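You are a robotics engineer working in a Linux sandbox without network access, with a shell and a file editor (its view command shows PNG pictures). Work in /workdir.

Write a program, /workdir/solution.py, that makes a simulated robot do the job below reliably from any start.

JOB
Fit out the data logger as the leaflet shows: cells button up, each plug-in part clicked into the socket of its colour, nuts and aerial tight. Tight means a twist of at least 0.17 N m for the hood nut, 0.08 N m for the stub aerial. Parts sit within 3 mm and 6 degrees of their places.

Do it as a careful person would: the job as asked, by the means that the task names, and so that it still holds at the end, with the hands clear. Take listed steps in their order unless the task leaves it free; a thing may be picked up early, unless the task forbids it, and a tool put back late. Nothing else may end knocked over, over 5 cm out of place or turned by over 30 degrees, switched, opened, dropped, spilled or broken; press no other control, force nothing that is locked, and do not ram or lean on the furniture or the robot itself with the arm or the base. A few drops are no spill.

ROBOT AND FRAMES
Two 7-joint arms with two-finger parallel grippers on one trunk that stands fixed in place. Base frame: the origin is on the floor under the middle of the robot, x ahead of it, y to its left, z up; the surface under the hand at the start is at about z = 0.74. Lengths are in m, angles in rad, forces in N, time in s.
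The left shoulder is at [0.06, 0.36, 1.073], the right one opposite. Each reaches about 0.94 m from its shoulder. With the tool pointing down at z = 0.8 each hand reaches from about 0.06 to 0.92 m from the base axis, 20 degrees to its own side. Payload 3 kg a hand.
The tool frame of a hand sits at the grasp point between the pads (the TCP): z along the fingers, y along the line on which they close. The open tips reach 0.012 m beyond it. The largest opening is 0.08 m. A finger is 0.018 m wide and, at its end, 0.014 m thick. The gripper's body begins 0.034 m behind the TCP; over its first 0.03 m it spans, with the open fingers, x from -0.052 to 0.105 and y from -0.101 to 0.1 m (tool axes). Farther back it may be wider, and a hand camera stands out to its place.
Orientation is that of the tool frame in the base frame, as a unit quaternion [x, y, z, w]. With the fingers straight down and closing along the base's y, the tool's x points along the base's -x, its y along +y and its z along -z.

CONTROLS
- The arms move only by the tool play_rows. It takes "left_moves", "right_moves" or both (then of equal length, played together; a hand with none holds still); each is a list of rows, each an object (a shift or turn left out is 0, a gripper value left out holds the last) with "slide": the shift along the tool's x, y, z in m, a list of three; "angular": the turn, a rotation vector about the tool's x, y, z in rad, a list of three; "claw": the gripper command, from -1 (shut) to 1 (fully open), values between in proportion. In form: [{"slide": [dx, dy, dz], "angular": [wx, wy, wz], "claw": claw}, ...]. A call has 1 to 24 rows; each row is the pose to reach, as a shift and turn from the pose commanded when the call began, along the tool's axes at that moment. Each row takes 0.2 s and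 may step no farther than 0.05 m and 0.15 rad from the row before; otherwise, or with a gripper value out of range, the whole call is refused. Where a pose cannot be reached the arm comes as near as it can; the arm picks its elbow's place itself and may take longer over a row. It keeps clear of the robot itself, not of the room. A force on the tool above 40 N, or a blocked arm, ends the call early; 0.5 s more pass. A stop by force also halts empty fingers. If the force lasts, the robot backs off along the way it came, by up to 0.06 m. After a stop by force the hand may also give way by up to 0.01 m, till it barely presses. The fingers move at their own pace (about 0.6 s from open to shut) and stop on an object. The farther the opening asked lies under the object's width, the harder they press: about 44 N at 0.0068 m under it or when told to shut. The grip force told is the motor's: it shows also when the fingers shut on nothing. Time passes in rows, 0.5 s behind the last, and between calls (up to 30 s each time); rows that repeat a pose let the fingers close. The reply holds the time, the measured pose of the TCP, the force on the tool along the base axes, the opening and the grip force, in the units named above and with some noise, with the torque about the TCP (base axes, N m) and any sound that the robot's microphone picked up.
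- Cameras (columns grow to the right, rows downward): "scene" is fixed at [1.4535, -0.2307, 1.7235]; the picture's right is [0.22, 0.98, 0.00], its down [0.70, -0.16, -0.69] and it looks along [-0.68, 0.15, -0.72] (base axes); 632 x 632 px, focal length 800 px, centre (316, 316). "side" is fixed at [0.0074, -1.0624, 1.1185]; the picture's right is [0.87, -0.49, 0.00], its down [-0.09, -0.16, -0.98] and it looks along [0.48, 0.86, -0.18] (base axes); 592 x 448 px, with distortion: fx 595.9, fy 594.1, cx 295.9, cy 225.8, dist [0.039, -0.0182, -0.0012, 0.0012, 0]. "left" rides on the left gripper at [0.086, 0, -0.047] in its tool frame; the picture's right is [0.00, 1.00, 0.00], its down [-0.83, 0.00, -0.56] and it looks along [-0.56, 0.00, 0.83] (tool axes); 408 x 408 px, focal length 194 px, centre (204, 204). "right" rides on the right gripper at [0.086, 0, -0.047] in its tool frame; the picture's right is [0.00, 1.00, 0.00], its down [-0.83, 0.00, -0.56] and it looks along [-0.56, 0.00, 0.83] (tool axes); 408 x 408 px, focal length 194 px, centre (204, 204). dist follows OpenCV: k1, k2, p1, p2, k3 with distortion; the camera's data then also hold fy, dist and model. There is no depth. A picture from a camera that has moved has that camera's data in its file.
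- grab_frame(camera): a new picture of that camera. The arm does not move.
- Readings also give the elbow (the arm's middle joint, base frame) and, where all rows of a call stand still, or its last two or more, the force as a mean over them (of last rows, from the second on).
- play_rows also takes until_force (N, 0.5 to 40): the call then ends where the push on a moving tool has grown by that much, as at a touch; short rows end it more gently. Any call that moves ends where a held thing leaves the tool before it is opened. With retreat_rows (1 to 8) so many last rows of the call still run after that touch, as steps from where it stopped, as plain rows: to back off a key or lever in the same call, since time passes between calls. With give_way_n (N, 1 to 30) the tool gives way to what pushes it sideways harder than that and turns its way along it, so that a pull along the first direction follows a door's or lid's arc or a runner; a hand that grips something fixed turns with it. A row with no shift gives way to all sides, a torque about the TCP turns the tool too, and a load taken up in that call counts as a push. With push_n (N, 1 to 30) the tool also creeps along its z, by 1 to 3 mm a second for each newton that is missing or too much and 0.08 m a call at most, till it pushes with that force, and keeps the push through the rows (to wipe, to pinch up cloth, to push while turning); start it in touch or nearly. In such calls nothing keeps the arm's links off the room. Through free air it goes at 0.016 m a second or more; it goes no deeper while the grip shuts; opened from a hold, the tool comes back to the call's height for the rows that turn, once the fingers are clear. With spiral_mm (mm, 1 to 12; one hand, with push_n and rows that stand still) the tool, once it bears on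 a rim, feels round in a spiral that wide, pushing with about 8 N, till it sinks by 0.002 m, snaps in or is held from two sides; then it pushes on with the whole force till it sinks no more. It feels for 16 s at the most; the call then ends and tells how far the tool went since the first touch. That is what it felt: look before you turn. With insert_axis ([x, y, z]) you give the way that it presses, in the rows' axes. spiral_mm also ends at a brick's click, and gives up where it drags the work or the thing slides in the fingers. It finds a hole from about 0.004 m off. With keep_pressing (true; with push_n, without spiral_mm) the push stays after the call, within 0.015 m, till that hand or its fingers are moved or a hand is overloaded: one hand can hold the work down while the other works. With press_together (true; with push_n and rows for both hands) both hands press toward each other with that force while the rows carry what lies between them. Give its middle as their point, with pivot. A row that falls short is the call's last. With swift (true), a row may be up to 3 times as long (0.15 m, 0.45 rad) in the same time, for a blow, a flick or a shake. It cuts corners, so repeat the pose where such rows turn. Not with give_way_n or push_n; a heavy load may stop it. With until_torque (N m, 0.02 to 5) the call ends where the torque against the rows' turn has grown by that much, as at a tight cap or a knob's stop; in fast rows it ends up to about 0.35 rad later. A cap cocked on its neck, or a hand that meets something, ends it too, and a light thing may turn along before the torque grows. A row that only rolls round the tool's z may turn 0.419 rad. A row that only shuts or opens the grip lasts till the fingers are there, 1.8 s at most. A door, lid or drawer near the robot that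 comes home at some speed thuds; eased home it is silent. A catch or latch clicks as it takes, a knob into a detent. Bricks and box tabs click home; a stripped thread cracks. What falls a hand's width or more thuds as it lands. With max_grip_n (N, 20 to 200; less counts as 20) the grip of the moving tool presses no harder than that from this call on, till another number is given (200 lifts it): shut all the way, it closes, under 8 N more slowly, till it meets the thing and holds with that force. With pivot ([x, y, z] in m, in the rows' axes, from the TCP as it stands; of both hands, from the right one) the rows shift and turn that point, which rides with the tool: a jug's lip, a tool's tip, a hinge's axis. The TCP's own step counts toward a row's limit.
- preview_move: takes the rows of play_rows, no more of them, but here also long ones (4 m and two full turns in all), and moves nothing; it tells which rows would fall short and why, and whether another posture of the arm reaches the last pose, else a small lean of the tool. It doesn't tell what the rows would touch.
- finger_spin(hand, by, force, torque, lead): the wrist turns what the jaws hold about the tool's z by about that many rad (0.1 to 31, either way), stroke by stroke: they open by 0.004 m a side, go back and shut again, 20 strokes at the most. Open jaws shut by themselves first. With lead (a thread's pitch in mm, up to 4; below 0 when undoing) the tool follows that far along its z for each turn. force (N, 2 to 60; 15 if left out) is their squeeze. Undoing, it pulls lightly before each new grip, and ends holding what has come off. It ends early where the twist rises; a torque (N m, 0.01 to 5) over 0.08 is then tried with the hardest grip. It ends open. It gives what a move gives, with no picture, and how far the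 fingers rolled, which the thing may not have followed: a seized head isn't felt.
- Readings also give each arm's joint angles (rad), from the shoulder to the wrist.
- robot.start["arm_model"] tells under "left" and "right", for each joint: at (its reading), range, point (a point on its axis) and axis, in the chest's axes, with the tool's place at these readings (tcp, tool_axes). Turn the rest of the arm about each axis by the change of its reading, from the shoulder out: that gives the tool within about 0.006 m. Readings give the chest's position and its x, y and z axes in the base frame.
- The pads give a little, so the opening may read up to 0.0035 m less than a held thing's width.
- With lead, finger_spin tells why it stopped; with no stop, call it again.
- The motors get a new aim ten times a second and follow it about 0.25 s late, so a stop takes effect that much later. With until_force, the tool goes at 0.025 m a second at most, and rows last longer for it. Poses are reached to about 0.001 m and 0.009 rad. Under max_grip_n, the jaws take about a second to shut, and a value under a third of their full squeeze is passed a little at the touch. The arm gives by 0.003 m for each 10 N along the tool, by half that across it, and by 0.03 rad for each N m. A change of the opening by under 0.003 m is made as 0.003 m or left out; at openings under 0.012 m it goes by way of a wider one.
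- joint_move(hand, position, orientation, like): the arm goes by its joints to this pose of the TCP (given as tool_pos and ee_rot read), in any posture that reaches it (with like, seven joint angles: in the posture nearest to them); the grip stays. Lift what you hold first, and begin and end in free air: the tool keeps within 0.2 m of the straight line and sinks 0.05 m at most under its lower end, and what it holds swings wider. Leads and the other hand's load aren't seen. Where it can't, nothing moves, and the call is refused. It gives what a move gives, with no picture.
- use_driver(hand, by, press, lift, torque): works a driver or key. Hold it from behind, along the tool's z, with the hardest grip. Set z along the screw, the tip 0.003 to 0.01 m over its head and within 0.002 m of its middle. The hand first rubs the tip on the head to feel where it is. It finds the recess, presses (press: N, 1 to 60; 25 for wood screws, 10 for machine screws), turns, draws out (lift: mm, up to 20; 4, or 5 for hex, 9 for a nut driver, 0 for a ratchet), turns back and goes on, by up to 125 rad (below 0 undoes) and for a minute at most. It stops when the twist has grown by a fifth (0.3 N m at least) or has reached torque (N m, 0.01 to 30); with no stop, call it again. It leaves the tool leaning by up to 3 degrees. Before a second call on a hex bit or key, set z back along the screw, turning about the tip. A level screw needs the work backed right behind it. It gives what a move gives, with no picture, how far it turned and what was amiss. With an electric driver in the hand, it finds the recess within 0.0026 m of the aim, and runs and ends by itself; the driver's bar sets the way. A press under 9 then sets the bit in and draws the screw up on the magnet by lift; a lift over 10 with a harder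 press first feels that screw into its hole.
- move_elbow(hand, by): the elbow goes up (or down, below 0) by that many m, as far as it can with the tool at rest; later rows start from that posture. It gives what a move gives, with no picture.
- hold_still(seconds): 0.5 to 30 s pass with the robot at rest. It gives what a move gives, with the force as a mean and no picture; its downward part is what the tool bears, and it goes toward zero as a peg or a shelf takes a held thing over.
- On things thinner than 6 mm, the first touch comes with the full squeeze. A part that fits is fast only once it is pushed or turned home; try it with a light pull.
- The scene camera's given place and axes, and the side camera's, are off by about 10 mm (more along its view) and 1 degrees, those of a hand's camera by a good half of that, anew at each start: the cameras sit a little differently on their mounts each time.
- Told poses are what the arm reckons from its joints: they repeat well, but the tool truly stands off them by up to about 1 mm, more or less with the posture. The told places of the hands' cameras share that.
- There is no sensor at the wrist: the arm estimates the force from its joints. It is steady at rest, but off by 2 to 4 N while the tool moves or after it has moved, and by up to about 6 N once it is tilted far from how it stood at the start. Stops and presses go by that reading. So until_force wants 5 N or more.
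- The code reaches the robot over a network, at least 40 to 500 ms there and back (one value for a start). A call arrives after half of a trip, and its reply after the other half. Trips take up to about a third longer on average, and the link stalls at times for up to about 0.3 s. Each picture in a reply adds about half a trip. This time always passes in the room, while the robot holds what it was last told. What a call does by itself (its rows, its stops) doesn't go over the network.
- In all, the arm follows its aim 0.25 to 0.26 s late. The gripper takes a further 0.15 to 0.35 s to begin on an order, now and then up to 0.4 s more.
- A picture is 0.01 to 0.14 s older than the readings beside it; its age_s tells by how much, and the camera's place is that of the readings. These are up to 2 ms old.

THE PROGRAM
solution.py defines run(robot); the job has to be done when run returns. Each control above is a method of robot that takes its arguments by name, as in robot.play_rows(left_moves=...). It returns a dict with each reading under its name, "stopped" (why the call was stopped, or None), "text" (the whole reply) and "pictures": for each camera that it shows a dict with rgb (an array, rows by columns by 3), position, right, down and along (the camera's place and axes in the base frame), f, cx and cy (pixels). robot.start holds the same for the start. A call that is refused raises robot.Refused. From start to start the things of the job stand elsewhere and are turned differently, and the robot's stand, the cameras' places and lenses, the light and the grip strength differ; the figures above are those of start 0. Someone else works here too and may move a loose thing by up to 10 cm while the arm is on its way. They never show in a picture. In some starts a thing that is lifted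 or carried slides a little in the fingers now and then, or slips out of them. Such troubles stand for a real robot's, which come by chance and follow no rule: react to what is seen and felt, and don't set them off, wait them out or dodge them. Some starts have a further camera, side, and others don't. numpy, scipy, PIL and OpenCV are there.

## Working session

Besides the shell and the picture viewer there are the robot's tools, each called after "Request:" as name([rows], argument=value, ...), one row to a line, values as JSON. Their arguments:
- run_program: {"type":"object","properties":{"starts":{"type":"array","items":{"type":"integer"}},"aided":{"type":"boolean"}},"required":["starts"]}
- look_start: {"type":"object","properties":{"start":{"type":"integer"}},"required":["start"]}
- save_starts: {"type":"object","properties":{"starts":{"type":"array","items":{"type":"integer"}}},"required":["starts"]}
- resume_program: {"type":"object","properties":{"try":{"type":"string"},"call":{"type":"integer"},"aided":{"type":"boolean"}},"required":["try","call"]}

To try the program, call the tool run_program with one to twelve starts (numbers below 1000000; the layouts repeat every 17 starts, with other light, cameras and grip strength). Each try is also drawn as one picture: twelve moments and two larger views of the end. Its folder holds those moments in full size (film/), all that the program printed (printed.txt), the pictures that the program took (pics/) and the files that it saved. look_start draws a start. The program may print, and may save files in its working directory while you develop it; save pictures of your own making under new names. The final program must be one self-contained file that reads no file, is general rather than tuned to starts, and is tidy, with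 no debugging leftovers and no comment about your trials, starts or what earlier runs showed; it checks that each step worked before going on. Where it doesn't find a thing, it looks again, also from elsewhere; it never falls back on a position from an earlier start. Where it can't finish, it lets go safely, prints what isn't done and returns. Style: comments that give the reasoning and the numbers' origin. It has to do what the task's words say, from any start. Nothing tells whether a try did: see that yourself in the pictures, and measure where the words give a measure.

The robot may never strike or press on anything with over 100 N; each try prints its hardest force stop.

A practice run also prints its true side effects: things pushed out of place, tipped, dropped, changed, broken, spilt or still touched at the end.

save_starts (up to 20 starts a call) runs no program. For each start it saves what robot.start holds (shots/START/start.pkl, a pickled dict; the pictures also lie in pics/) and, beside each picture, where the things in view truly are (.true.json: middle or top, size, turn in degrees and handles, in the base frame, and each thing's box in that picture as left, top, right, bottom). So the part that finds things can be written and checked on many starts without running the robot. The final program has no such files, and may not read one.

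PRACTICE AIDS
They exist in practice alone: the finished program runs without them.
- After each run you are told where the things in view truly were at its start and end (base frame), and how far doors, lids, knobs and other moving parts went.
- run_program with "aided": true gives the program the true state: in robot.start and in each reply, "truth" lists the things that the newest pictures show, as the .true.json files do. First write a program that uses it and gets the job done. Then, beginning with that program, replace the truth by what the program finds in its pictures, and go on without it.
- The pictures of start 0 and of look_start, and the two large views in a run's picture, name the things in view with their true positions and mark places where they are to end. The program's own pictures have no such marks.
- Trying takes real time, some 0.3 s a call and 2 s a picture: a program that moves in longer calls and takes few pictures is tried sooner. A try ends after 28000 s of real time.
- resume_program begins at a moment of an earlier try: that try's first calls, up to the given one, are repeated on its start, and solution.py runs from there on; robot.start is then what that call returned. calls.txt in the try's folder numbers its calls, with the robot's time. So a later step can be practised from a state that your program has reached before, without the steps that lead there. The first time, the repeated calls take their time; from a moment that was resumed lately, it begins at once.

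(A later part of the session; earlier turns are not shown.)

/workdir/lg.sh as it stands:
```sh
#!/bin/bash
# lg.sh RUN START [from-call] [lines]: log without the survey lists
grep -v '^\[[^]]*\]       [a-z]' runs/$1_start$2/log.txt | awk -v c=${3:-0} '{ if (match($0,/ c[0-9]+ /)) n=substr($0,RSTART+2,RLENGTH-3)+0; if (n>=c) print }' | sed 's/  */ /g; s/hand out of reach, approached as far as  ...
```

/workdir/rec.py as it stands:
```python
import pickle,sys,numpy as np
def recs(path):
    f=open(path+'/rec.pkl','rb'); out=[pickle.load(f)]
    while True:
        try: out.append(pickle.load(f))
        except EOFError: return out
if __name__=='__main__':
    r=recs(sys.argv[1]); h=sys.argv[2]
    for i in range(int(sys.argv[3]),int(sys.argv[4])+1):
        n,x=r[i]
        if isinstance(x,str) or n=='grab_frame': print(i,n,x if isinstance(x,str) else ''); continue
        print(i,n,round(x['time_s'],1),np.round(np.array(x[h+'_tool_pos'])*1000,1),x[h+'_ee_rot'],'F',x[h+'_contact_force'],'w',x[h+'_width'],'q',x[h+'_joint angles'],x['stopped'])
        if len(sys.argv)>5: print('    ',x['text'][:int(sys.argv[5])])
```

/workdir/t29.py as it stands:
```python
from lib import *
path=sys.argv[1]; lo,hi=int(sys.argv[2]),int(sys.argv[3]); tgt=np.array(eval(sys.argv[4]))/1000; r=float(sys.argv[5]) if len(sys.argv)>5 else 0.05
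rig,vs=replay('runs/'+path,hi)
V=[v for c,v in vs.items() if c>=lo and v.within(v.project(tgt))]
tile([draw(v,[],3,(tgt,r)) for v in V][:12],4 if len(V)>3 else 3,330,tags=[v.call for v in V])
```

Request:
run_program(starts=[51,56,58,60,62,63,64,66], aided=true)

```text
start 51: the program ran to its end; ended at 2269 s after 1125 calls; force stops 0; side effects: none; picture: runs/020_start51/film.png
truly, at the start (base frame, m): lithium cell middle [0.758, -0.058, 0.775], turned -147.0 degrees; lithium cell middle [0.636, -0.075, 0.775], turned 53.0 degrees; lithium cell middle [0.842, -0.219, 0.753], turned -106.0 degrees; lithium cell middle [0.82, -0.239, 0.765], turned 60.0 degrees; desiccant canister middle [0.718, -0.266, 0.768], turned 144.0 degrees; circuit board middle [0.757, 0.09, 0.768], turned -90.0 degrees; logger hood middle [0.645, 0.355, 0.797], turned 0.0 degrees; terminal plug middle [0.504, -0.233, 0.756], turned -149.0 degrees; terminal plug middle [0.563, -0.091, 0.756], turned 73.0 degrees; terminal plug middle [0.472, -0.103, 0.749], turned 100.0 degrees; terminal plug middle [0.518, -0.138, 0.756], turned 14.0 degrees; blade fuse middle [0.422, -0.152, 0.746], turned 101.0 degrees; memory module middle [0.589, -0.264, 0.756], turned -16.0 degrees; radio module middle [0.642, -0.253, 0.756], turned 122.0 degrees; hood nut middle [0.628, -0.123, 0.76], turned -1.0 degrees; hood nut middle [0.66, -0.165, 0.76], turned 41.0 degrees
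truly, at the end (base frame, m): lithium cell middle [0.646, 0.129, 0.784], turned -132.0 degrees; lithium cell middle [0.646, 0.169, 0.784], turned 72.0 degrees; lithium cell middle [0.646, 0.05, 0.784], turned -137.0 degrees; lithium cell middle [0.646, 0.09, 0.784], turned 96.0 degrees; desiccant canister middle [0.645, 0.009, 0.776], turned 151.0 degrees; circuit board middle [0.577, 0.09, 0.776], turned -90.0 degrees; logger hood middle [0.609, 0.089, 0.805], turned -90.0 degrees; terminal plug middle [0.571, 0.162, 0.786], turned 90.0 degrees; terminal plug middle [0.571, 0.139, 0.786], turned 90.0 degrees; terminal plug middle [0.571, 0.117, 0.786], turned 90.0 degrees; terminal plug middle [0.571, 0.094, 0.786], turned 89.0 degrees; blade fuse middle [0.571, 0.071, 0.784], turned 90.0 degrees; memory module middle [0.571, 0.048, 0.789], turned 90.0 degrees; radio module middle [0.571, 0.02, 0.792], turned 90.0 degrees; hood nut middle [0.609, 0.201, 0.834], turned -83.0 degrees; hood nut middle [0.609, -0.021, 0.834], turned -60.0 degrees
blue plug: the blue plug seems to have moved
memory module: the memory module has left the fingers
aerial: the aerial has left the fingers
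aerial: the aerial seems to have moved

start 56: the program ran to its end; ended at 2085 s after 1056 calls; force stops 0; side effects: none; picture: runs/020_start56/film.png
truly, at the start (base frame, m): lithium cell middle [0.783, -0.039, 0.775], turned -149.0 degrees; lithium cell middle [0.765, -0.13, 0.775], turned -90.0 degrees; lithium cell middle [0.855, -0.188, 0.765], turned 63.0 degrees; lithium cell middle [0.747, -0.206, 0.775], turned 76.0 degrees; desiccant canister middle [0.705, -0.24, 0.768], turned -90.0 degrees; circuit board middle [0.757, 0.09, 0.768], turned -90.0 degrees; logger hood middle [0.661, 0.358, 0.797], turned -6.0 degrees; terminal plug middle [0.647, -0.285, 0.746], turned -78.0 degrees; terminal plug middle [0.507, -0.182, 0.756], turned -139.0 degrees; terminal plug middle [0.579, -0.181, 0.756], turned 85.0 degrees; terminal plug middle [0.466, -0.112, 0.746], turned -7.0 degrees; blade fuse middle [0.563, -0.101, 0.756], turned -45.0 degrees; memory module middle [0.389, -0.252, 0.746], turned 168.0 degrees; radio module middle [0.711, -0.101, 0.756], turned 106.0 degrees; hood nut middle [0.64, -0.206, 0.76], turned 148.0 degrees; hood nut middle [0.643, -0.118, 0.76], turned 0.0 degrees
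truly, at the end (base frame, m): lithium cell middle [0.647, 0.089, 0.784], turned -108.0 degrees; lithium cell middle [0.646, 0.169, 0.784], turned -42.0 degrees; lithium cell middle [0.646, 0.05, 0.784], turned -81.0 degrees; lithium cell middle [0.646, 0.129, 0.784], turned 122.0 degrees; desiccant canister middle [0.646, 0.009, 0.776], turned -78.0 degrees; circuit board middle [0.578, 0.09, 0.776], turned -90.0 degrees; logger hood middle [0.609, 0.09, 0.805], turned -90.0 degrees; terminal plug middle [0.572, 0.162, 0.786], turned 92.0 degrees; terminal plug middle [0.572, 0.139, 0.786], turned 90.0 degrees; terminal plug middle [0.572, 0.116, 0.786], turned 91.0 degrees; terminal plug middle [0.572, 0.093, 0.786], turned 91.0 degrees; blade fuse middle [0.572, 0.071, 0.784], turned 91.0 degrees; memory module middle [0.572, 0.048, 0.79], turned 91.0 degrees; radio module middle [0.572, 0.019, 0.792], turned -90.0 degrees; hood nut middle [0.61, 0.2, 0.834], turned 144.0 degrees; hood nut middle [0.61, -0.022, 0.834], turned -24.0 degrees
red plug: the red plug is not home yet
radio module: the radio module has left the fingers

start 58: the program ran to its end; ended at 2071 s after 1029 calls; force stops 0; side effects: none; picture: runs/020_start58/film.png
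truly, at the start (base frame, m): lithium cell middle [0.775, -0.21, 0.775], turned 92.0 degrees; lithium cell middle [0.766, -0.261, 0.775], turned -76.0 degrees; lithium cell middle [0.755, -0.321, 0.775], turned -6.0 degrees; lithium cell middle [0.67, -0.458, 0.753], turned 3.0 degrees; desiccant canister middle [0.723, -0.453, 0.75], turned -178.0 degrees; circuit board middle [0.757, -0.06, 0.768], turned -90.0 degrees; logger hood middle [0.645, 0.205, 0.797], turned 0.0 degrees; terminal plug middle [0.554, -0.382, 0.756], turned -67.0 degrees; terminal plug middle [0.524, -0.24, 0.756], turned 12.0 degrees; terminal plug middle [0.552, -0.272, 0.756], turned 167.0 degrees; terminal plug middle [0.571, -0.309, 0.756], turned 158.0 degrees; blade fuse middle [0.589, -0.229, 0.756], turned -82.0 degrees; memory module middle [0.461, -0.426, 0.746], turned 136.0 degrees; radio module middle [0.652, -0.352, 0.756], turned -78.0 degrees; hood nut middle [0.707, -0.264, 0.76], turned -143.0 degrees; hood nut middle [0.663, -0.259, 0.76], turned 159.0 degrees
truly, at the end (base frame, m): lithium cell middle [0.646, -0.021, 0.784], turned 118.0 degrees; lithium cell middle [0.647, 0.019, 0.784], turned -14.0 degrees; lithium cell middle [0.646, -0.06, 0.784], turned 31.0 degrees; lithium cell middle [0.646, -0.101, 0.784], turned 15.0 degrees; desiccant canister middle [0.646, -0.142, 0.776], turned -14.0 degrees; circuit board middle [0.578, -0.061, 0.776], turned -90.0 degrees; logger hood middle [0.61, -0.061, 0.805], turned -90.0 degrees; terminal plug middle [0.572, 0.011, 0.786], turned 90.0 degrees; terminal plug middle [0.572, -0.013, 0.786], turned 90.0 degrees; terminal plug middle [0.572, -0.036, 0.786], turned 90.0 degrees; terminal plug middle [0.572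, -0.059, 0.786], turned 90.0 degrees; blade fuse middle [0.572, -0.08, 0.785], turned 90.0 degrees; memory module middle [0.572, -0.104, 0.79], turned 90.0 degrees; radio module middle [0.572, -0.131, 0.792], turned 90.0 degrees; hood nut middle [0.61, 0.05, 0.834], turned -110.0 degrees; hood nut middle [0.609, -0.172, 0.834], turned 108.0 degrees
desiccant canister: the desiccant canister has left the fingers

start 60: the program ran to its end; ended at 1869 s after 833 calls; force stops 0; side effects: none; picture: runs/020_start60/film.png
truly, at the start (base frame, m): lithium cell middle [0.765, -0.125, 0.775], turned -90.0 degrees; lithium cell middle [0.765, -0.18, 0.775], turned -90.0 degrees; lithium cell middle [0.82, -0.237, 0.765], turned -91.0 degrees; lithium cell middle [0.777, -0.316, 0.775], turned 152.0 degrees; desiccant canister middle [0.727, -0.344, 0.75], turned 176.0 degrees; circuit board middle [0.757, 0.04, 0.768], turned -90.0 degrees; logger hood middle [0.639, 0.365, 0.797], turned -179.0 degrees; terminal plug middle [0.604, -0.385, 0.746], turned -100.0 degrees; terminal plug middle [0.567, -0.135, 0.756], turned 26.0 degrees; terminal plug middle [0.5, -0.147, 0.756], turned -132.0 degrees; terminal plug middle [0.408, -0.218, 0.746], turned 19.0 degrees; blade fuse middle [0.489, -0.218, 0.756], turned 89.0 degrees; memory module middle [0.511, -0.341, 0.749], turned 156.0 degrees; radio module middle [0.669, -0.148, 0.756], turned 67.0 degrees; hood nut middle [0.667, -0.211, 0.76], turned -96.0 degrees; hood nut middle [0.737, -0.229, 0.76], turned -71.0 degrees
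truly, at the end (base frame, m): lithium cell middle [0.646, 0.039, 0.784], turned -77.0 degrees; lithium cell middle [0.646, 0.079, 0.784], turned -72.0 degrees; lithium cell middle [0.646, -0.001, 0.784], turned -67.0 degrees; lithium cell middle [0.647, 0.119, 0.784], turned -138.0 degrees; desiccant canister middle [0.646, -0.04, 0.776], turned -119.0 degrees; circuit board middle [0.578, 0.04, 0.776], turned -90.0 degrees; logger hood middle [0.609, 0.04, 0.805], turned 90.0 degrees; terminal plug middle [0.572, 0.112, 0.786], turned 90.0 degrees; terminal plug middle [0.572, 0.088, 0.786], turned 90.0 degrees; terminal plug middle [0.572, 0.065, 0.786], turned 90.0 degrees; terminal plug middle [0.572, 0.042, 0.786], turned 90.0 degrees; blade fuse middle [0.572, 0.021, 0.784], turned 90.0 degrees; memory module middle [0.572, -0.003, 0.789], turned -90.0 degrees; radio module middle [0.572, -0.031, 0.791], turned 90.0 degrees; hood nut middle [0.61, -0.072, 0.834], turned -73.0 degrees; hood nut middle [0.61, 0.15, 0.834], turned -59.0 degrees

start 62: the program ran to its end; ended at 2076 s after 1067 calls; force stops 0; side effects: none; picture: runs/020_start62/film.png
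truly, at the start (base frame, m): lithium cell middle [0.761, -0.039, 0.775], turned 65.0 degrees; lithium cell middle [0.765, -0.13, 0.775], turned -90.0 degrees; lithium cell middle [0.846, -0.175, 0.765], turned -135.0 degrees; lithium cell middle [0.802, -0.284, 0.765], turned 70.0 degrees; desiccant canister middle [0.719, -0.144, 0.768], turned -74.0 degrees; circuit board middle [0.757, 0.09, 0.768], turned -90.0 degrees; logger hood middle [0.674, 0.389, 0.797], turned -3.0 degrees; terminal plug middle [0.401, -0.222, 0.746], turned 64.0 degrees; terminal plug middle [0.561, -0.137, 0.756], turned -173.0 degrees; terminal plug middle [0.544, -0.096, 0.756], turned -103.0 degrees; terminal plug middle [0.507, -0.11, 0.756], turned -174.0 degrees; blade fuse middle [0.51, -0.077, 0.756], turned 70.0 degrees; memory module middle [0.567, -0.267, 0.756], turned -64.0 degrees; radio module middle [0.628, -0.277, 0.753], turned -115.0 degrees; hood nut middle [0.705, -0.085, 0.76], turned -90.0 degrees; hood nut middle [0.667, -0.098, 0.76], turned 80.0 degrees
truly, at the end (base frame, m): lithium cell middle [0.646, 0.09, 0.784], turned 78.0 degrees; lithium cell middle [0.646, 0.17, 0.784], turned -39.0 degrees; lithium cell middle [0.646, 0.051, 0.784], turned 75.0 degrees; lithium cell middle [0.646, 0.129, 0.784], turned 95.0 degrees; desiccant canister middle [0.646, 0.01, 0.776], turned -57.0 degrees; circuit board middle [0.578, 0.09, 0.776], turned -90.0 degrees; logger hood middle [0.609, 0.089, 0.805], turned -90.0 degrees; terminal plug middle [0.572, 0.163, 0.786], turned 90.0 degrees; terminal plug middle [0.572, 0.14, 0.786], turned 89.0 degrees; terminal plug middle [0.572, 0.116, 0.786], turned 89.0 degrees; terminal plug middle [0.572, 0.094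, 0.786], turned 90.0 degrees; blade fuse middle [0.572, 0.071, 0.784], turned 90.0 degrees; memory module middle [0.572, 0.048, 0.789], turned 89.0 degrees; radio module middle [0.572, 0.021, 0.791], turned 90.0 degrees; hood nut middle [0.611, -0.021, 0.834], turned 164.0 degrees; hood nut middle [0.61, 0.201, 0.834], turned -16.0 degrees
blue plug: the blue plug has left the fingers

start 63: the program ran to its end; ended at 2231 s after 1078 calls; force stops 0; side effects: none; picture: runs/020_start63/film.png
truly, at the start (base frame, m): lithium cell middle [0.79, -0.117, 0.775], turned 175.0 degrees; lithium cell middle [0.865, -0.18, 0.775], turned -90.0 degrees; lithium cell middle [0.846, -0.238, 0.775], turned 2.0 degrees; lithium cell middle [0.88, -0.307, 0.775], turned -87.0 degrees; desiccant canister middle [0.758, -0.165, 0.768], turned -74.0 degrees; circuit board middle [0.857, 0.04, 0.768], turned -90.0 degrees; logger hood middle [0.745, 0.305, 0.797], turned 0.0 degrees; terminal plug middle [0.618, -0.28, 0.756], turned 93.0 degrees; terminal plug middle [0.664, -0.135, 0.756], turned 49.0 degrees; terminal plug middle [0.663, -0.177, 0.756], turned 58.0 degrees; terminal plug middle [0.497, -0.179, 0.746], turned 72.0 degrees; blade fuse middle [0.467, -0.141, 0.746], turned -174.0 degrees; memory module middle [0.656, -0.386, 0.746], turned -106.0 degrees; radio module middle [0.741, -0.25, 0.756], turned -15.0 degrees; hood nut middle [0.804, -0.252, 0.76], turned 50.0 degrees; hood nut middle [0.793, -0.298, 0.76], turned -121.0 degrees
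truly, at the end (base frame, m): lithium cell middle [0.746, 0.119, 0.784], turned 107.0 degrees; lithium cell middle [0.746, 0.04, 0.784], turned 104.0 degrees; lithium cell middle [0.746, 0.079, 0.784], turned -158.0 degrees; lithium cell middle [0.745, -0.001, 0.784], turned -72.0 degrees; desiccant canister middle [0.746, -0.041, 0.776], turned -74.0 degrees; circuit board middle [0.678, 0.04, 0.776], turned -90.0 degrees; logger hood middle [0.709, 0.039, 0.805], turned -90.0 degrees; terminal plug middle [0.672, 0.112, 0.786], turned 90.0 degrees; terminal plug middle [0.672, 0.089, 0.786], turned 90.0 degrees; terminal plug middle [0.672, 0.065, 0.786], turned 89.0 degrees; terminal plug middle [0.672, 0.043, 0.786], turned 90.0 degrees; blade fuse middle [0.672, 0.021, 0.784], turned 90.0 degrees; memory module middle [0.672, -0.002, 0.79], turned 90.0 degrees; radio module middle [0.672, -0.031, 0.791], turned 90.0 degrees; hood nut middle [0.709, 0.15, 0.834], turned -25.0 degrees; hood nut middle [0.709, -0.072, 0.834], turned -114.0 degrees
cell 3: the cell has left the fingers

start 64: the program ran to its end; ended at 2226 s after 1125 calls; force stops 0; side effects: none; picture: runs/020_start64/film.png
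truly, at the start (base frame, m): lithium cell middle [0.78, -0.183, 0.775], turned 153.0 degrees; lithium cell middle [0.677, -0.173, 0.775], turned 171.0 degrees; lithium cell middle [0.88, -0.269, 0.765], turned 124.0 degrees; lithium cell middle [0.822, -0.387, 0.765], turned 72.0 degrees; desiccant canister middle [0.762, -0.365, 0.768], turned -176.0 degrees; circuit board middle [0.807, -0.01, 0.768], turned -90.0 degrees; logger hood middle [0.695, 0.255, 0.797], turned 0.0 degrees; terminal plug middle [0.601, -0.435, 0.746], turned 18.0 degrees; terminal plug middle [0.57, -0.195, 0.756], turned 160.0 degrees; terminal plug middle [0.635, -0.178, 0.756], turned -168.0 degrees; terminal plug middle [0.46, -0.179, 0.746], turned 86.0 degrees; blade fuse middle [0.517, -0.181, 0.746], turned 65.0 degrees; memory module middle [0.439, -0.36, 0.746], turned 64.0 degrees; radio module middle [0.7, -0.325, 0.756], turned 140.0 degrees; hood nut middle [0.69, -0.415, 0.75], turned 47.0 degrees; hood nut middle [0.756, -0.275, 0.76], turned -21.0 degrees
truly, at the end (base frame, m): lithium cell middle [0.696, 0.03, 0.784], turned 174.0 degrees; lithium cell middle [0.696, -0.01, 0.784], turned 161.0 degrees; lithium cell middle [0.696, -0.051, 0.784], turned -15.0 degrees; lithium cell middle [0.696, 0.07, 0.784], turned 135.0 degrees; desiccant canister middle [0.696, -0.09, 0.776], turned -135.0 degrees; circuit board middle [0.628, -0.009, 0.776], turned -90.0 degrees; logger hood middle [0.66, -0.009, 0.805], turned -90.0 degrees; terminal plug middle [0.622, 0.063, 0.786], turned 90.0 degrees; terminal plug middle [0.622, 0.039, 0.786], turned 90.0 degrees; terminal plug middle [0.622, 0.016, 0.786], turned 90.0 degrees; terminal plug middle [0.622, -0.006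, 0.786], turned 90.0 degrees; blade fuse middle [0.622, -0.028, 0.784], turned 90.0 degrees; memory module middle [0.622, -0.052, 0.789], turned 90.0 degrees; radio module middle [0.622, -0.08, 0.791], turned 90.0 degrees; hood nut middle [0.66, -0.121, 0.834], turned -13.0 degrees; hood nut middle [0.66, 0.101, 0.834], turned 10.0 degrees
hood: the hood has left the fingers
hood: the left hand met something
hood: the left hand met something
hood: the left hand met something
hood: the left hand met something
hood: the left hand met something
hood: the left hand met something

start 66: the program ran to its end; ended at 2404 s after 1278 calls; force stops 0; side effects: none; picture: runs/020_start66/film.png
truly, at the start (base frame, m): lithium cell middle [0.803, -0.053, 0.775], turned -162.0 degrees; lithium cell middle [0.815, -0.13, 0.775], turned -90.0 degrees; lithium cell middle [0.897, -0.201, 0.753], turned 78.0 degrees; lithium cell middle [0.741, -0.289, 0.765], turned 90.0 degrees; desiccant canister middle [0.688, -0.196, 0.768], turned -118.0 degrees; circuit board middle [0.807, 0.09, 0.768], turned -90.0 degrees; logger hood middle [0.695, 0.355, 0.797], turned 0.0 degrees; terminal plug middle [0.506, -0.335, 0.746], turned -171.0 degrees; terminal plug middle [0.599, -0.181, 0.756], turned 5.0 degrees; terminal plug middle [0.569, -0.17, 0.756], turned 3.0 degrees; terminal plug middle [0.465, -0.082, 0.746], turned -16.0 degrees; blade fuse middle [0.393, -0.096, 0.746], turned -3.0 degrees; memory module middle [0.615, -0.216, 0.756], turned -86.0 degrees; radio module middle [0.681, -0.276, 0.754], turned -27.0 degrees; hood nut middle [0.755, -0.085, 0.76], turned -90.0 degrees; hood nut middle [0.742, -0.165, 0.76], turned 90.0 degrees
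truly, at the end (base frame, m): lithium cell middle [0.696, 0.09, 0.784], turned 13.0 degrees; lithium cell middle [0.696, 0.13, 0.784], turned -157.0 degrees; lithium cell middle [0.696, 0.05, 0.784], turned 75.0 degrees; lithium cell middle [0.696, 0.169, 0.784], turned 13.0 degrees; desiccant canister middle [0.696, 0.01, 0.776], turned -87.0 degrees; circuit board middle [0.627, 0.089, 0.776], turned -90.0 degrees; logger hood middle [0.659, 0.089, 0.805], turned -90.0 degrees; terminal plug middle [0.621, 0.161, 0.786], turned 90.0 degrees; terminal plug middle [0.621, 0.138, 0.786], turned 90.0 degrees; terminal plug middle [0.621, 0.115, 0.786], turned 90.0 degrees; terminal plug middle [0.621, 0.092, 0.786], turned 90.0 degrees; blade fuse middle [0.621, 0.07, 0.786], turned 90.0 degrees; memory module middle [0.621, 0.046, 0.79], turned -90.0 degrees; radio module middle [0.621, 0.018, 0.791], turned 90.0 degrees; hood nut middle [0.659, -0.022, 0.834], turned 121.0 degrees; hood nut middle [0.659, 0.2, 0.834], turned 33.0 degrees
cell 1: the cell has left the fingers
memory module: the memory module has left the fingers
memory module: the memory module seems to have moved
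memory module: the memory module has slid too far to be handed over
aerial: the aerial has left the fingers
```

```bash
cd /workdir && for s in 51 56 58 60 62 63 64 66; do echo "== $s"; grep -E "TROUBLE|TEST DROP|SKIPPED|CRASH|REFUSED|END" runs/020_start$s/log.txt | cut -c1-170; grep -c "torque asked" runs/020_start$s/log.txt; done
```

```text
== 51
[ 644.0 c369 p80] TROUBLE in pick : the blue plug seems to have moved
[ 685.4 c398 p87] REFUSED joint_move it found no way there; nothing moved
[1173.7 c692 p132] TROUBLE in travel : the memory module has left the fingers
[1408.0 c842 p166] REFUSED joint_move it found no way there; nothing moved
[2050.7 c1038 p199] TROUBLE in travel : the aerial has left the fingers
[2101.4 c1071 p209] TROUBLE in pick : the aerial seems to have moved
[2268.9 c1125 p221] END cpu 208
6
== 56
[ 939.8 c592 p116] TROUBLE in confirm : the red plug is not home yet
[1060.4 c665 p127]   TEST DROP radio module [460.7  40.6 895.5]
[1064.9 c668 p127] TROUBLE in travel : the radio module has left the fingers
[1162.2 c742 p149] REFUSED joint_move it found no way there; nothing moved
[2084.9 c1056 p198] END cpu 184
7
== 58
[ 400.7 c243 p51] TROUBLE in travel : the desiccant canister has left the fingers
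[ 902.5 c557 p111] REFUSED joint_move it found no way there; nothing moved
[1159.4 c711 p135] REFUSED joint_move it found no way there; nothing moved
[2070.7 c1029 p186] END cpu 168
6
== 60
[ 366.6 c210 p50] REFUSED joint_move it found no way there; nothing moved
[ 515.0 c298 p67] REFUSED joint_move it found no way there; nothing moved
[1145.1 c639 p119] REFUSED joint_move it found no way there; nothing moved
[1868.9 c833 p151] END cpu 134
6
== 62
[ 558.4 c346 p72] TROUBLE in travel : the blue plug has left the fingers
[1027.2 c654 p133] REFUSED joint_move it found no way there; nothing moved
[1277.7 c807 p157] REFUSED joint_move it found no way there; nothing moved
[2075.9 c1067 p199] END cpu 193
6
== 63
[ 453.7 c241 p54] TROUBLE in travel : the cell has left the fingers
[ 685.3 c375 p83] REFUSED joint_move it found no way there; nothing moved
[ 873.6 c496 p106] REFUSED joint_move it found no way there; nothing moved
[2230.8 c1078 p200] END cpu 218
6
== 64
[ 567.9 c343 p75] REFUSED joint_move it found no way there; nothing moved
[ 851.9 c514 p101] REFUSED joint_move it found no way there; nothing moved
[1013.6 c608 p115] REFUSED joint_move it found no way there; nothing moved
[1091.6 c656 p122] REFUSED joint_move it found no way there; nothing moved
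[1169.1 c704 p129]   TEST DROP hood [687.7  96.3 935. ]
[1174.1 c707 p129] TROUBLE in travel : the hood has left the fingers
[1213.6 c734 p136] TROUBLE in pick : the left hand met something
[1241.0 c754 p140] TROUBLE in pick : the left hand met something
[1269.0 c774 p144] TROUBLE in pick : the left hand met something
[1296.8 c794 p148] TROUBLE in pick : the left hand met something
[1325.6 c814 p152] TROUBLE in pick : the left hand met something
[1353.3 c834 p156] TROUBLE in pick : the left hand met something
[2225.8 c1125 p212] END cpu 190
6
== 66
[ 159.1 c89 p26] TROUBLE in travel : the cell has left the fingers
[ 219.6 c119 p33] REFUSED joint_move it found no way there; nothing moved
[ 544.8 c317 p68] REFUSED joint_move it found no way there; nothing moved
[1262.7 c787 p145]   TEST DROP memory module [555.7  39.5 875.8]
[1266.8 c790 p145] TROUBLE in travel : the memory module has left the fingers
[1357.6 c869 p170] TROUBLE in pick : the memory module seems to have moved
[1421.2 c917 p182] TROUBLE in hand_over : the memory module has slid too far to be handed over
[2227.8 c1219 p232] TROUBLE in travel : the aerial has left the fingers
[2404.2 c1278 p243] END cpu 237
7
```

```bash
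cd /workdir && c=$(grep "TEST DROP" runs/020_start64/log.txt | head -1 | sed 's/.* c\([0-9]*\) .*/\1/'); W=220 ./lg.sh 020 64 $((c-10)) 110
```

```text
[1153.0 c694 p128] inspect 3 hood [694.5 254.9 749.9] q 0.51 ERR [-0.6 -0. -0.9] tilt 0/0 moved 1.2
[1153.0 c694 p128] pick hood left fit cost 0.2/0.0 yaw 0 lean 0 w 25/34 at [694.4 255. 829.4]
[1159.3 c698 p129] track hood moved [ 0.2 -0.2 -0.2 -0. -0.1 0.1] q 0.37 ERR [-0.4 -0.2 -1.1] tilt 0/0
[1169.1 c704 p129] TEST DROP hood [687.7 96.3 935. ]
[1174.1 c707 p129] TROUBLE in travel : the hood has left the fingers
[1174.1 c707 p129] PRINTED hood: the hood has left the fingers
[1189.1 c717 p132] found 1 of 1 in 3 views
[1189.1 c717 p132] + hood [682.7 78. 780.4] q 0.41 ERR [-1. -0.1 -0.9] tilt 19/19
[1189.1 c717 p132] STEP hood cpu 135
[1201.3 c726 p135] inspect 3 hood [682.5 77.7 780.6] q 0.46 ERR [-1.1 -0.3 -0.7] tilt 19/19 moved 0.5
[1201.3 c726 p135] pick hood left move cost 0.6/0.5 yaw -54 lean 19 w 25/34 at [700.8 96.9 857.2]
[1210.2 c732 p136] track hood moved [ 0.2 -0.1 -0.2 -0. -0. 0. ] q 0.37 ERR [-0.8 -0.3 -1. ] tilt 19/19
[1213.6 c734 p136] call play_rows {'until_force': 8} -> stopped in row 2 (left hand): the force on the tool changed by as much as was asked; the commanded pose now lies on the row's line, as far along as the tool got [] 
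[1213.6 c734 p136] TROUBLE in pick : the left hand met something
[1213.6 c734 p136] PRINTED hood: the left hand met something
[1213.6 c734 p136] STEP hood cpu 137
[1227.6 c746 p139] inspect 3 hood [682.5 77.6 780.6] q 0.45 ERR [-1.1 -0.4 -0.7] tilt 19/19 moved 0.3
[1227.6 c746 p139] pick hood left move cost 0.6/0.5 yaw -54 lean 19 w 25/34 at [700.8 96.8 857.1]
[1237.5 c752 p140] track hood moved [ 0.5 -0.3 -0. -0. 0. 0.1] q 0.38 ERR [-0.6 -0.7 -0.8] tilt 19/19
[1241.0 c754 p140] call play_rows {'until_force': 8} -> stopped in row 2 (left hand): the force on the tool changed by as much as was asked; the commanded pose now lies on the row's line, as far along as the tool got [] 
[1241.0 c754 p140] TROUBLE in pick : the left hand met something
[1241.0 c754 p140] PRINTED hood: the left hand met something
[1241.0 c754 p140] STEP hood cpu 139
[1255.8 c766 p143] inspect 3 hood [682.5 77.4 780.6] q 0.43 ERR [-1.1 -0.6 -0.8] tilt 19/19 moved 0.2
[1255.8 c766 p143] pick hood left move cost 1.6/1.5 yaw -51 lean 24 w 25/34 at [700.7 97.5 858.4]
[1265.6 c772 p144] track hood moved [-0.4 0.4 -0.2 -0.1 0. 0.1] q 0.36 ERR [-1.5 -0.2 -1. ] tilt 19/19
[1269.0 c774 p144] call play_rows {'until_force': 8} -> stopped in row 2 (left hand): the force on the tool changed by as much as was asked; the commanded pose now lies on the row's line, as far along as the tool got [] 
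[1269.0 c774 p144] TROUBLE in pick : the left hand met something
[1269.0 c774 p144] PRINTED hood: the left hand met something
[1269.0 c774 p144] STEP hood cpu 141
[1282.8 c786 p147] inspect 3 hood [682.4 77.5 780.7] q 0.42 ERR [-1.2 -0.5 -0.6] tilt 19/19 moved 0.3
[1282.8 c786 p147] pick hood left move cost 4.1/2.5 yaw -57 lean 24 w 25/34 at [702.1 96.3 859.9]
[1293.4 c792 p148] track hood moved [-0.1 0.3 -0.2 -0. -0. 0.1] q 0.38 ERR [-1.3 -0.2 -0.8] tilt 19/19
[1296.8 c794 p148] call play_rows {'until_force': 8} -> stopped in row 2 (left hand): the force on the tool changed by as much as was asked; the commanded pose now lies on the row's line, as far along as the tool got [] 
[1296.8 c794 p148] TROUBLE in pick : the left hand met something
[1296.8 c794 p148] PRINTED hood: the left hand met something
[1296.8 c794 p148] STEP hood cpu 144
[1311.6 c806 p151] inspect 3 hood [682.3 77.3 780.5] q 0.46 ERR [-1.3 -0.7 -0.8] tilt 19/19 moved 0.4
[1311.6 c806 p151] pick hood left move cost 6.1/1.5 yaw -52 lean 24 w 25/34 at [700.5 97.4 858.4]
[1322.2 c812 p152] track hood moved [ 0. 0.3 -0. -0.1 0. 0.1] q 0.36 ERR [-1.3 -0.3 -0.9] tilt 19/19
[1325.6 c814 p152] call play_rows {'until_force': 8} -> stopped in row 2 (left hand): the force on the tool changed by as much as was asked; the commanded pose now lies on the row's line, as far along as the tool got [] 
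[1325.6 c814 p152] TROUBLE in pick : the left hand met something
[1325.6 c814 p152] PRINTED hood: the left hand met something
[1325.6 c814 p152] STEP hood cpu 148
[1339.4 c826 p155] inspect 3 hood [682.3 77.5 780.8] q 0.46 ERR [-1.3 -0.5 -0.6] tilt 19/19 moved 0.3
[1339.4 c826 p155] pick hood left move cost 8.1/0.5 yaw -54 lean 19 w 25/34 at [700.5 96.7 857.3]
[1350.0 c832 p156] track hood moved [ 0.2 -0.2 -0.4 -0. 0.1 0.1] q 0.37 ERR [-1.1 -0.7 -1. ] tilt 19/19
[1353.3 c834 p156] call play_rows {'until_force': 8} -> stopped in row 2 (left hand): the force on the tool changed by as much as was asked; the commanded pose now lies on the row's line, as far along as the tool got [] 
[1353.3 c834 p156] TROUBLE in pick : the left hand met something
[1353.3 c834 p156] PRINTED hood: the left hand met something
[1353.3 c834 p156] STEP hood cpu 151
[1367.1 c846 p159] inspect 3 hood [682.3 77.5 780.6] q 0.44 ERR [-1.3 -0.5 -0.7] tilt 19/19 moved 0.2
[1367.1 c846 p159] pick hood left free cost 8.8/4.5 yaw -149 lean 9 w 56/65 at [698.3 96. 861. ]
[1377.0 c851 p160] track hood moved [ 0.6 -0.1 -0.2 0. 0.2 0. ] q 0.31 ERR [-0.6 -0.6 -0.9] tilt 19/19
[1392.9 c860 p161] track hood moved [ 0.3 0. 0.5 -0.1 0.1 0.2] q 0.05 ERR [-0.4 -0.3 -0.9] tilt 0/1
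[1392.9 c860 p161] track hood moved [-0.5 0.1 0.8 -0.3 -0. -0.2] q 0.06 ERR [-1. -0.1 -1.4] tilt 0/1
[1397.9 c862 p161] call play_rows {'until_force': 8} -> stopped in row 11 (left hand): the force on the tool changed by as much as was asked; the commanded pose now lies on the row's line, as far along as the tool got []
[1400.2 c864 p161] parked hood [420.2 60.3 740.3] q 0.06 ERR [ -0.7 0.2 -31.5] tilt 0/1
[1400.2 c864 p161] STEP hood cpu 155
[1414.2 c874 p164] track cell moved [ 0.2 0.7 -0.9 0.7 -0.2 0. ] q 0.55 ERR [-0.3 -0.2 -0.2] tilt 1/0
[1425.9 c883 p167] track cell moved [ 0.9 0.9 -0.6 0.2 -0. -0.1] q 0.53 ERR [-0.3 0.3 -0.2] tilt 0/0
[1442.1 c893 p170] track cell moved [ 1. 0.4 0.2 0.3 -0.1 -0.1] q 0.56 ERR [0.2 0.1 0.6] tilt 0/0
[1452.8 c902 p173] track cell moved [ 1.5 -1.5 1. 0.1 -0. 0.1] q 0.55 ERR [ 0.3 -0.4 0.6] tilt 0/0
[1463.7 c911 p176] track desiccant canister moved [ 0.3 -0. -0.2 -0.6 0.3 -0. ] q 0.58 ERR [-0.7 -0.5 -0.2] tilt 1/0
[1478.6 c921 p179] inspect 3 hood [420.9 60.1 740.1] q 0.29 ERR [-1.2 0. -0.7] tilt 0/0 moved 0.8
[1478.6 c921 p179] pick hood left fit cost 0.2/0.0 yaw -91 lean 0 w 25/34 at [420.8 60. 819.6]
[1486.1 c925 p180] track hood moved [ 0.2 -0.1 0.3 0.1 -0.1 -0.2] q 0.14 ERR [-1. -0.2 -0.4] tilt 0/0
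[1501.2 c934 p181] track hood moved [-1.3 -0.1 0. 0.1 -0.3 -0.1] q 0.33 ERR [-0.6 -1.1 -1.2] tilt 0/0
[1501.2 c934 p181] track hood moved [-1.3 -0.1 0. 0.1 -0.3 -0.1] q 0.33 ERR [-0.6 -1.1 -1.2] tilt 0/0
[1505.8 c936 p181] inserted True [ 0.4 -0.1 -0.4]
[1509.4 c940 p182] track hood moved [ 0.2 0.2 -0.7 -0.2 -0.1 0.3] q 0.43 ERR [-0.8 -0.5 -1. ] tilt 0/0
[1526.7 c951 p185] track hood moved [ 0.1 0.4 -0.5 -0.3 0.4 0.3] q 0.53 ERR [-0.5 -0.2 -0.8] tilt 1/0
[1526.7 c951 p185] FITTED hood
[1526.7 c951 p185] STEP nut 1 cpu 163
[1540.8 c960 p188] inspect 3 nut [ 756.4 -274.9 759.5] q 0.50 ERR [ 0.4 0.1 -0.6] tilt 0/0 moved 0.1
[1540.8 c960 p188] pick nut right fit cost 0.3/0.0 yaw 33 lean 0 w 24/33 at [ 756.4 -274.9 769.5]
[1547.3 c964 p189] track nut moved [-0.1 -0. 0.3 0. -0. -1.2] q 0.56 ERR [ 0.3 0.1 -0.3] tilt 0/0
[1561.2 c973 p190] track nut moved [ 0.3 -0.1 -1. -0.1 0.1 -0. ] q 0.55 ERR [ 0. -0.2 0.3] tilt 0/0
[1561.2 c973 p190] track nut moved [ 0.5 -0.1 -1.2 -0. 0.6 -0. ] q 0.55 ERR [-0.1 -0.4 0.5] tilt 1/0
[1565.5 c975 p190] call play_rows {'until_force': 8} -> stopped in row 9 (right hand): the force on the tool changed by as much as was asked; the commanded pose now lies on the row's line, as far along as the tool got []
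[1565.5 c975 p190] inserted True [0.4 0.4 6.1]
[1628.0 c976 p190] call finger_spin {'hand': 'right', 'by': 31, 'force': 28, 'torque': 0.25, 'lead': 1.0} -> None ['fingers rolled: 17.977'] [660.4 101. 846.2] F [-0.6, 2.4, -0.4] w 0.0357
[1697.0 c978 p190] call finger_spin {'hand': 'right', 'by': 31, 'force': 28, 'torque': 0.25, 'lead': 1.0} -> None ['fingers rolled: 18.326'] [659.7 100.7 843.4] F [-0.6, 0.6, 0.2] w 0.0378
[1718.3 c980 p190] call finger_spin {'hand': 'right', 'by': 31, 'force': 28, 'torque': 0.25, 'lead': 1.0} -> the twist at the wrist rose to the torque asked for ['fingers rolled: 1.728'] [659.7 101.1 843. ] F [-0.8, 0.3,
[1737.2 c982 p190] call finger_spin {'hand': 'right', 'by': 1, 'force': 45, 'torque': 0.25, 'lead': 1.0} -> the twist at the wrist rose to the torque asked for ['fingers rolled: 0.401'] [659.2 100.9 843.2] F [-1.1, 1.0, 
[1740.4 c986 p191] track nut moved [-1.1 0.1 -0.2 0.4 -0.1 0.1] q 0.61 ERR [ 0.6 0.1 -0.2] tilt 0/0
[1740.4 c986 p191] FITTED nut 1
[1740.4 c986 p191] STEP nut 2 cpu 169
[1755.4 c998 p194] inspect 3 nut [ 689.5 -415.6 749.7] q 0.51 ERR [-0.5 -0.6 -0.2] tilt 180/180 moved 0.7
[1755.4 c998 p194] pick nut right give cost 1.7/0.0 yaw 20 lean 0 w 14/24 at [ 689.5 -415.6 764.2]
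[1766.3 c1002 p195] track nut moved [ 0.4 0.2 -0.1 0. -0. 0.8] q 0.56 ERR [-0.1 -0.4 -0.3] tilt 180/180
[1789.6 c1016 p197] track nut moved [-0.1 -0.1 -0.7 0.1 -0. -0. ] q 0.38 ERR [ 0.4 -0.4 0.1] tilt 90/90
[1789.6 c1016 p197] track nut moved [-0.2 -0.2 -0.7 0.1 -0.2 -0. ] q 0.39 ERR [ 0.4 -0.4 0. ] tilt 90/90
[1799.2 c1022 p197] handed over w 0.0243
[1814.5 c1029 p198] track nut moved [ 1.5 -0.1 -0.8 0.1 0. -0. ] q 0.57 ERR [-1.1 0.3 -0.8] tilt 0/1
[1814.5 c1029 p198] track nut moved [ 1.6 -0.1 -0.8 0. 0.1 -0. ] q 0.57 ERR [-1.1 0.3 -0.8] tilt 0/1
[1818.3 c1031 p198] call play_rows {'until_force': 8} -> stopped in row 7 (left hand): the force on the tool changed by as much as was asked; the commanded pose now lies on the row's line, as far along as the tool got []
[1824.2 c1032 p198] call play_rows {'push_n': 10, 'spiral_mm': 4} -> stopped in row 8 (left hand): it sank and bears again, or is held from two sides; the commanded pose is now the measured one ['the left tool went since
[1824.2 c1032 p198] inserted True [-1. 0.7 5.3]
[1887.7 c1033 p198] call finger_spin {'hand': 'left', 'by': 31, 'force': 28, 'torque': 0.25, 'lead': 1.0} -> None ['fingers rolled: 18.85'] [ 658.9 -120. 846.7] F [0.2, -0.1, 0.3] w 0.0378
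[1956.6 c1035 p198] call finger_spin {'hand': 'left', 'by': 31, 'force': 28, 'torque': 0.25, 'lead': 1.0} -> None ['fingers rolled: 18.326'] [ 659.3 -120.6 844.9] F [-1.2, 0.2, 0.9] w 0.0366
[1977.4 c1037 p198] call finger_spin {'hand': 'left', 'by': 31, 'force': 28, 'torque': 0.25, 'lead': 1.0} -> the twist at the wrist rose to the torque asked for ['fingers rolled: 1.012'] [ 659.2 -119.8 844.9] F [-1.2, -0
[1992.0 c1039 p198] call finger_spin {'hand': 'left', 'by': 1, 'force': 45, 'torque': 0.25, 'lead': 1.0} -> the twist at the wrist rose to the torque asked for ['fingers rolled: 0.035'] [ 658.9 -119.6 844.6] F [0.4, 0.0,
[1995.5 c1043 p199] track nut moved [-0.5 0.2 -0.7 -0.5 0.1 0. ] q 0.56 ERR [-0.2 -0. -0.9] tilt 0/0
[1995.5 c1043 p199] FITTED nut 2
[1995.5 c1043 p199] STEP aerial cpu 177
[2015.6 c1056 p202] inspect 3 aerial [ 678.8 -223.3 760. ] q 0.40 moved 0.5
[2015.6 c1056 p202] pick aerial right free cost 15.4/7.2 yaw -33 lean 14 w 24/33 at [ 704.5 -228.4 771.6]
[2026.6 c1062 p203] track aerial moved [-0.3 0.5 0.3 -0. -0. 0.3] q 0.41 
[2045.6 c1071 p204] track aerial moved [-0.2 0.5 0.4 -0.1 -0.3 0.5] q 0.23 
```

```bash
cd /workdir && grep -E "c(734|754|774|794) " runs/020_start64/log.txt | grep call | sed 's/.*\[\] //'; python rec.py runs/020_start64 left 728 736; python t29.py 020_start64 718 733 "(700,97,850)" 70 2>&1 | tail -3
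```

```text
[701.6  97.1 872.4] F [-1.4, -0.3, 0.7] w 0.0339
[701.2  97.  872.5] F [-0.4, 0.7, 1.5] w 0.0336
[701.   98.1 873.5] F [-0.6, -0.1, 0.3] w 0.0345
[702.9  96.7 874.2] F [-0.6, -0.7, 1.6] w 0.0342
728 play_rows 1205.6 [602.  -52.9 971. ] [0.683, 0.683, 0.182, -0.183] F [1.2, 0.2, -1.1] w 0.0339 q [0.764, 0.768, -0.007, 1.168, -0.365, 1.583, -0.744] None
729 joint_move 1207.4 [700.6  97.  918.8] [0.447, 0.879, -0.146, -0.076] F [-0.8, -1.2, 0.1] w 0.0339 q [0.305, 0.726, 0.024, 1.37, 0.264, 1.257, -0.724] None
730 play_rows 1209.0 [700.9  96.9 896.9] [0.448, 0.879, -0.147, -0.073] F [-0.7, -0.9, 1.4] w 0.0339 q [0.302, 0.749, 0.028, 1.388, 0.267, 1.208, -0.738] None
731 hold_still 1210.2 [701.   97.  897.2] [0.448, 0.879, -0.146, -0.073] F [-0.6, -1.1, 1.4] w 0.0339 q [0.302, 0.749, 0.028, 1.389, 0.267, 1.208, -0.738] None
732 grab_frame 
733 play_rows 1212.1 [701.   96.8 879.2] [0.448, 0.879, -0.146, -0.073] F [-1.1, -0.5, 1.6] w 0.0339 q [0.302, 0.775, 0.031, 1.393, 0.269, 1.18, -0.745] None
734 play_rows 1213.6 [701.6  97.1 872.4] [0.448, 0.879, -0.146, -0.073] F [-1.4, -0.3, 0.7] w 0.0339 q [0.3, 0.785, 0.033, 1.391, 0.267, 1.169, -0.747] stopped in row 2 (left hand): the force on the tool changed by as much as was asked; the commanded pose now lies on the row's line, as far along as the tool got
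735 play_rows 1215.0 [701.   97.  917.9] [0.448, 0.879, -0.146, -0.073] F [-1.5, 0.8, -1.8] w 0.0339 q [0.295, 0.723, 0.035, 1.379, 0.258, 1.243, -0.728] None
736 play_rows 1216.7 [701.   97.1 918.1] [0.448, 0.879, -0.146, -0.073] F [-1.3, 0.9, -1.7] w 0.0801 q [0.295, 0.723, 0.035, 1.379, 0.258, 1.243, -0.728] None
    im=cv2.getRectSubPix(im,(int(2*r*sc),int(2*r*sc)),tuple(np.clip(c,0,407)*sc))
cv2.error: OpenCV(4.12.0) /io/opencv/modules/core/src/alloc.cpp:73: error: (-4:Insufficient memory) Failed to allocate 333548701443 bytes in function 'OutOfMemoryError'
```

View /workdir/v/a.png

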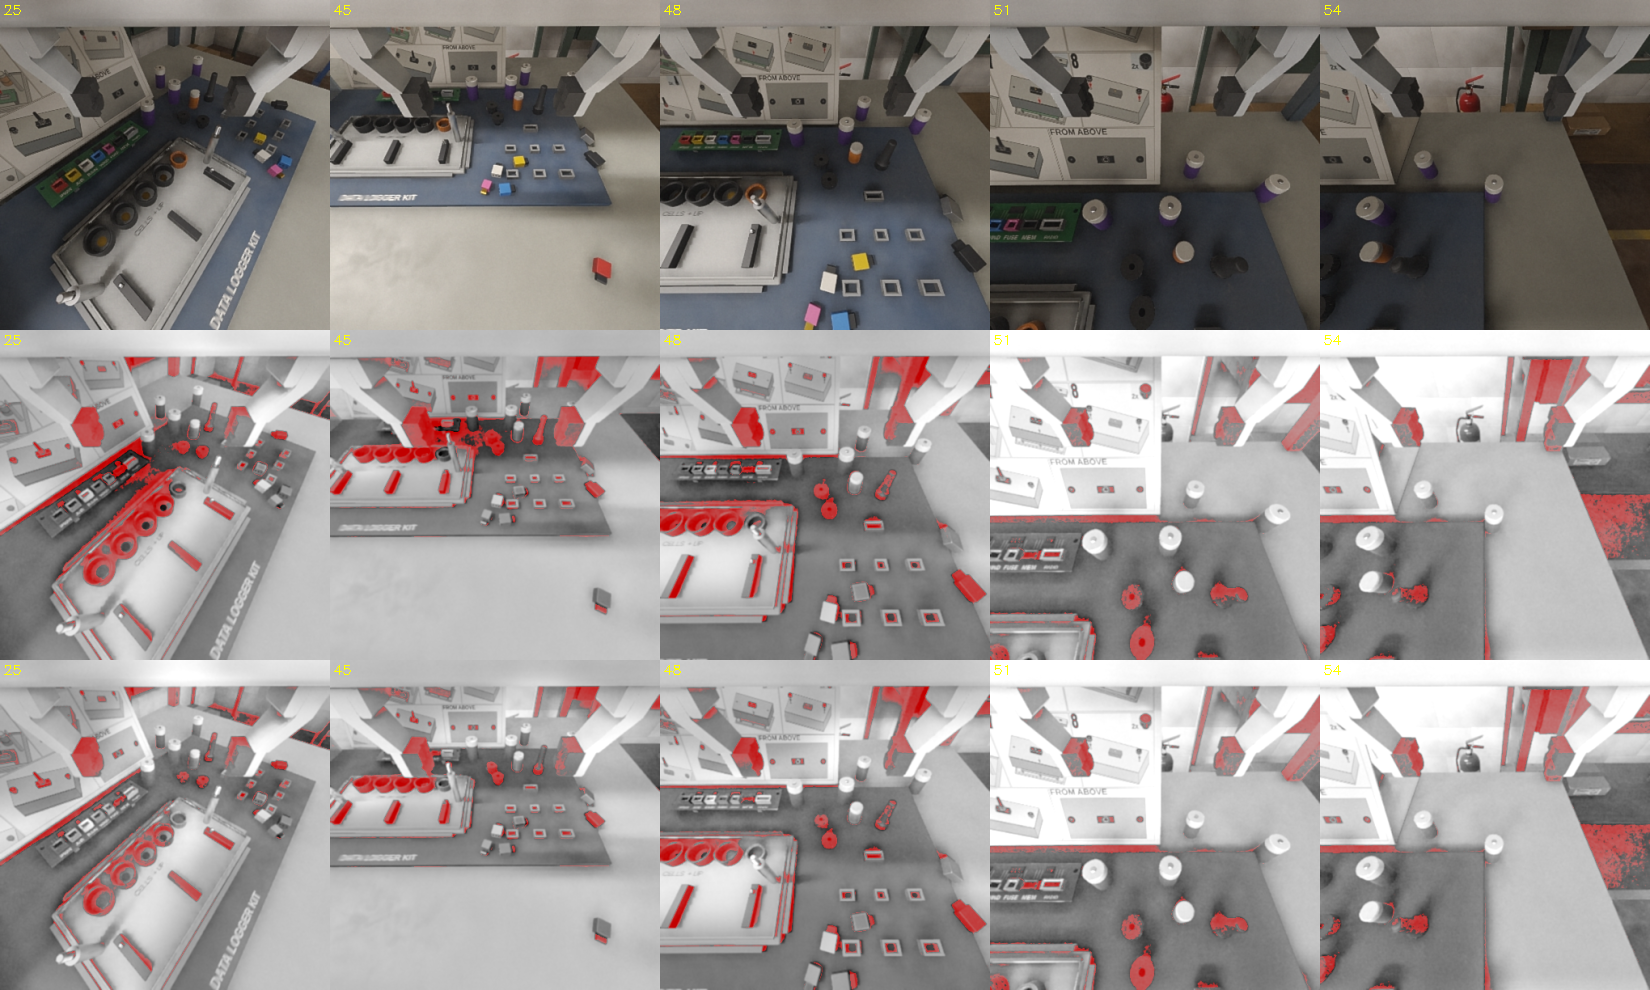

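```bash
cd /workdir && python t29.py 020_start64 718 753 "(700,97,850)" 0.07 2>&1 | tail -3
```

```text
(no output)
```

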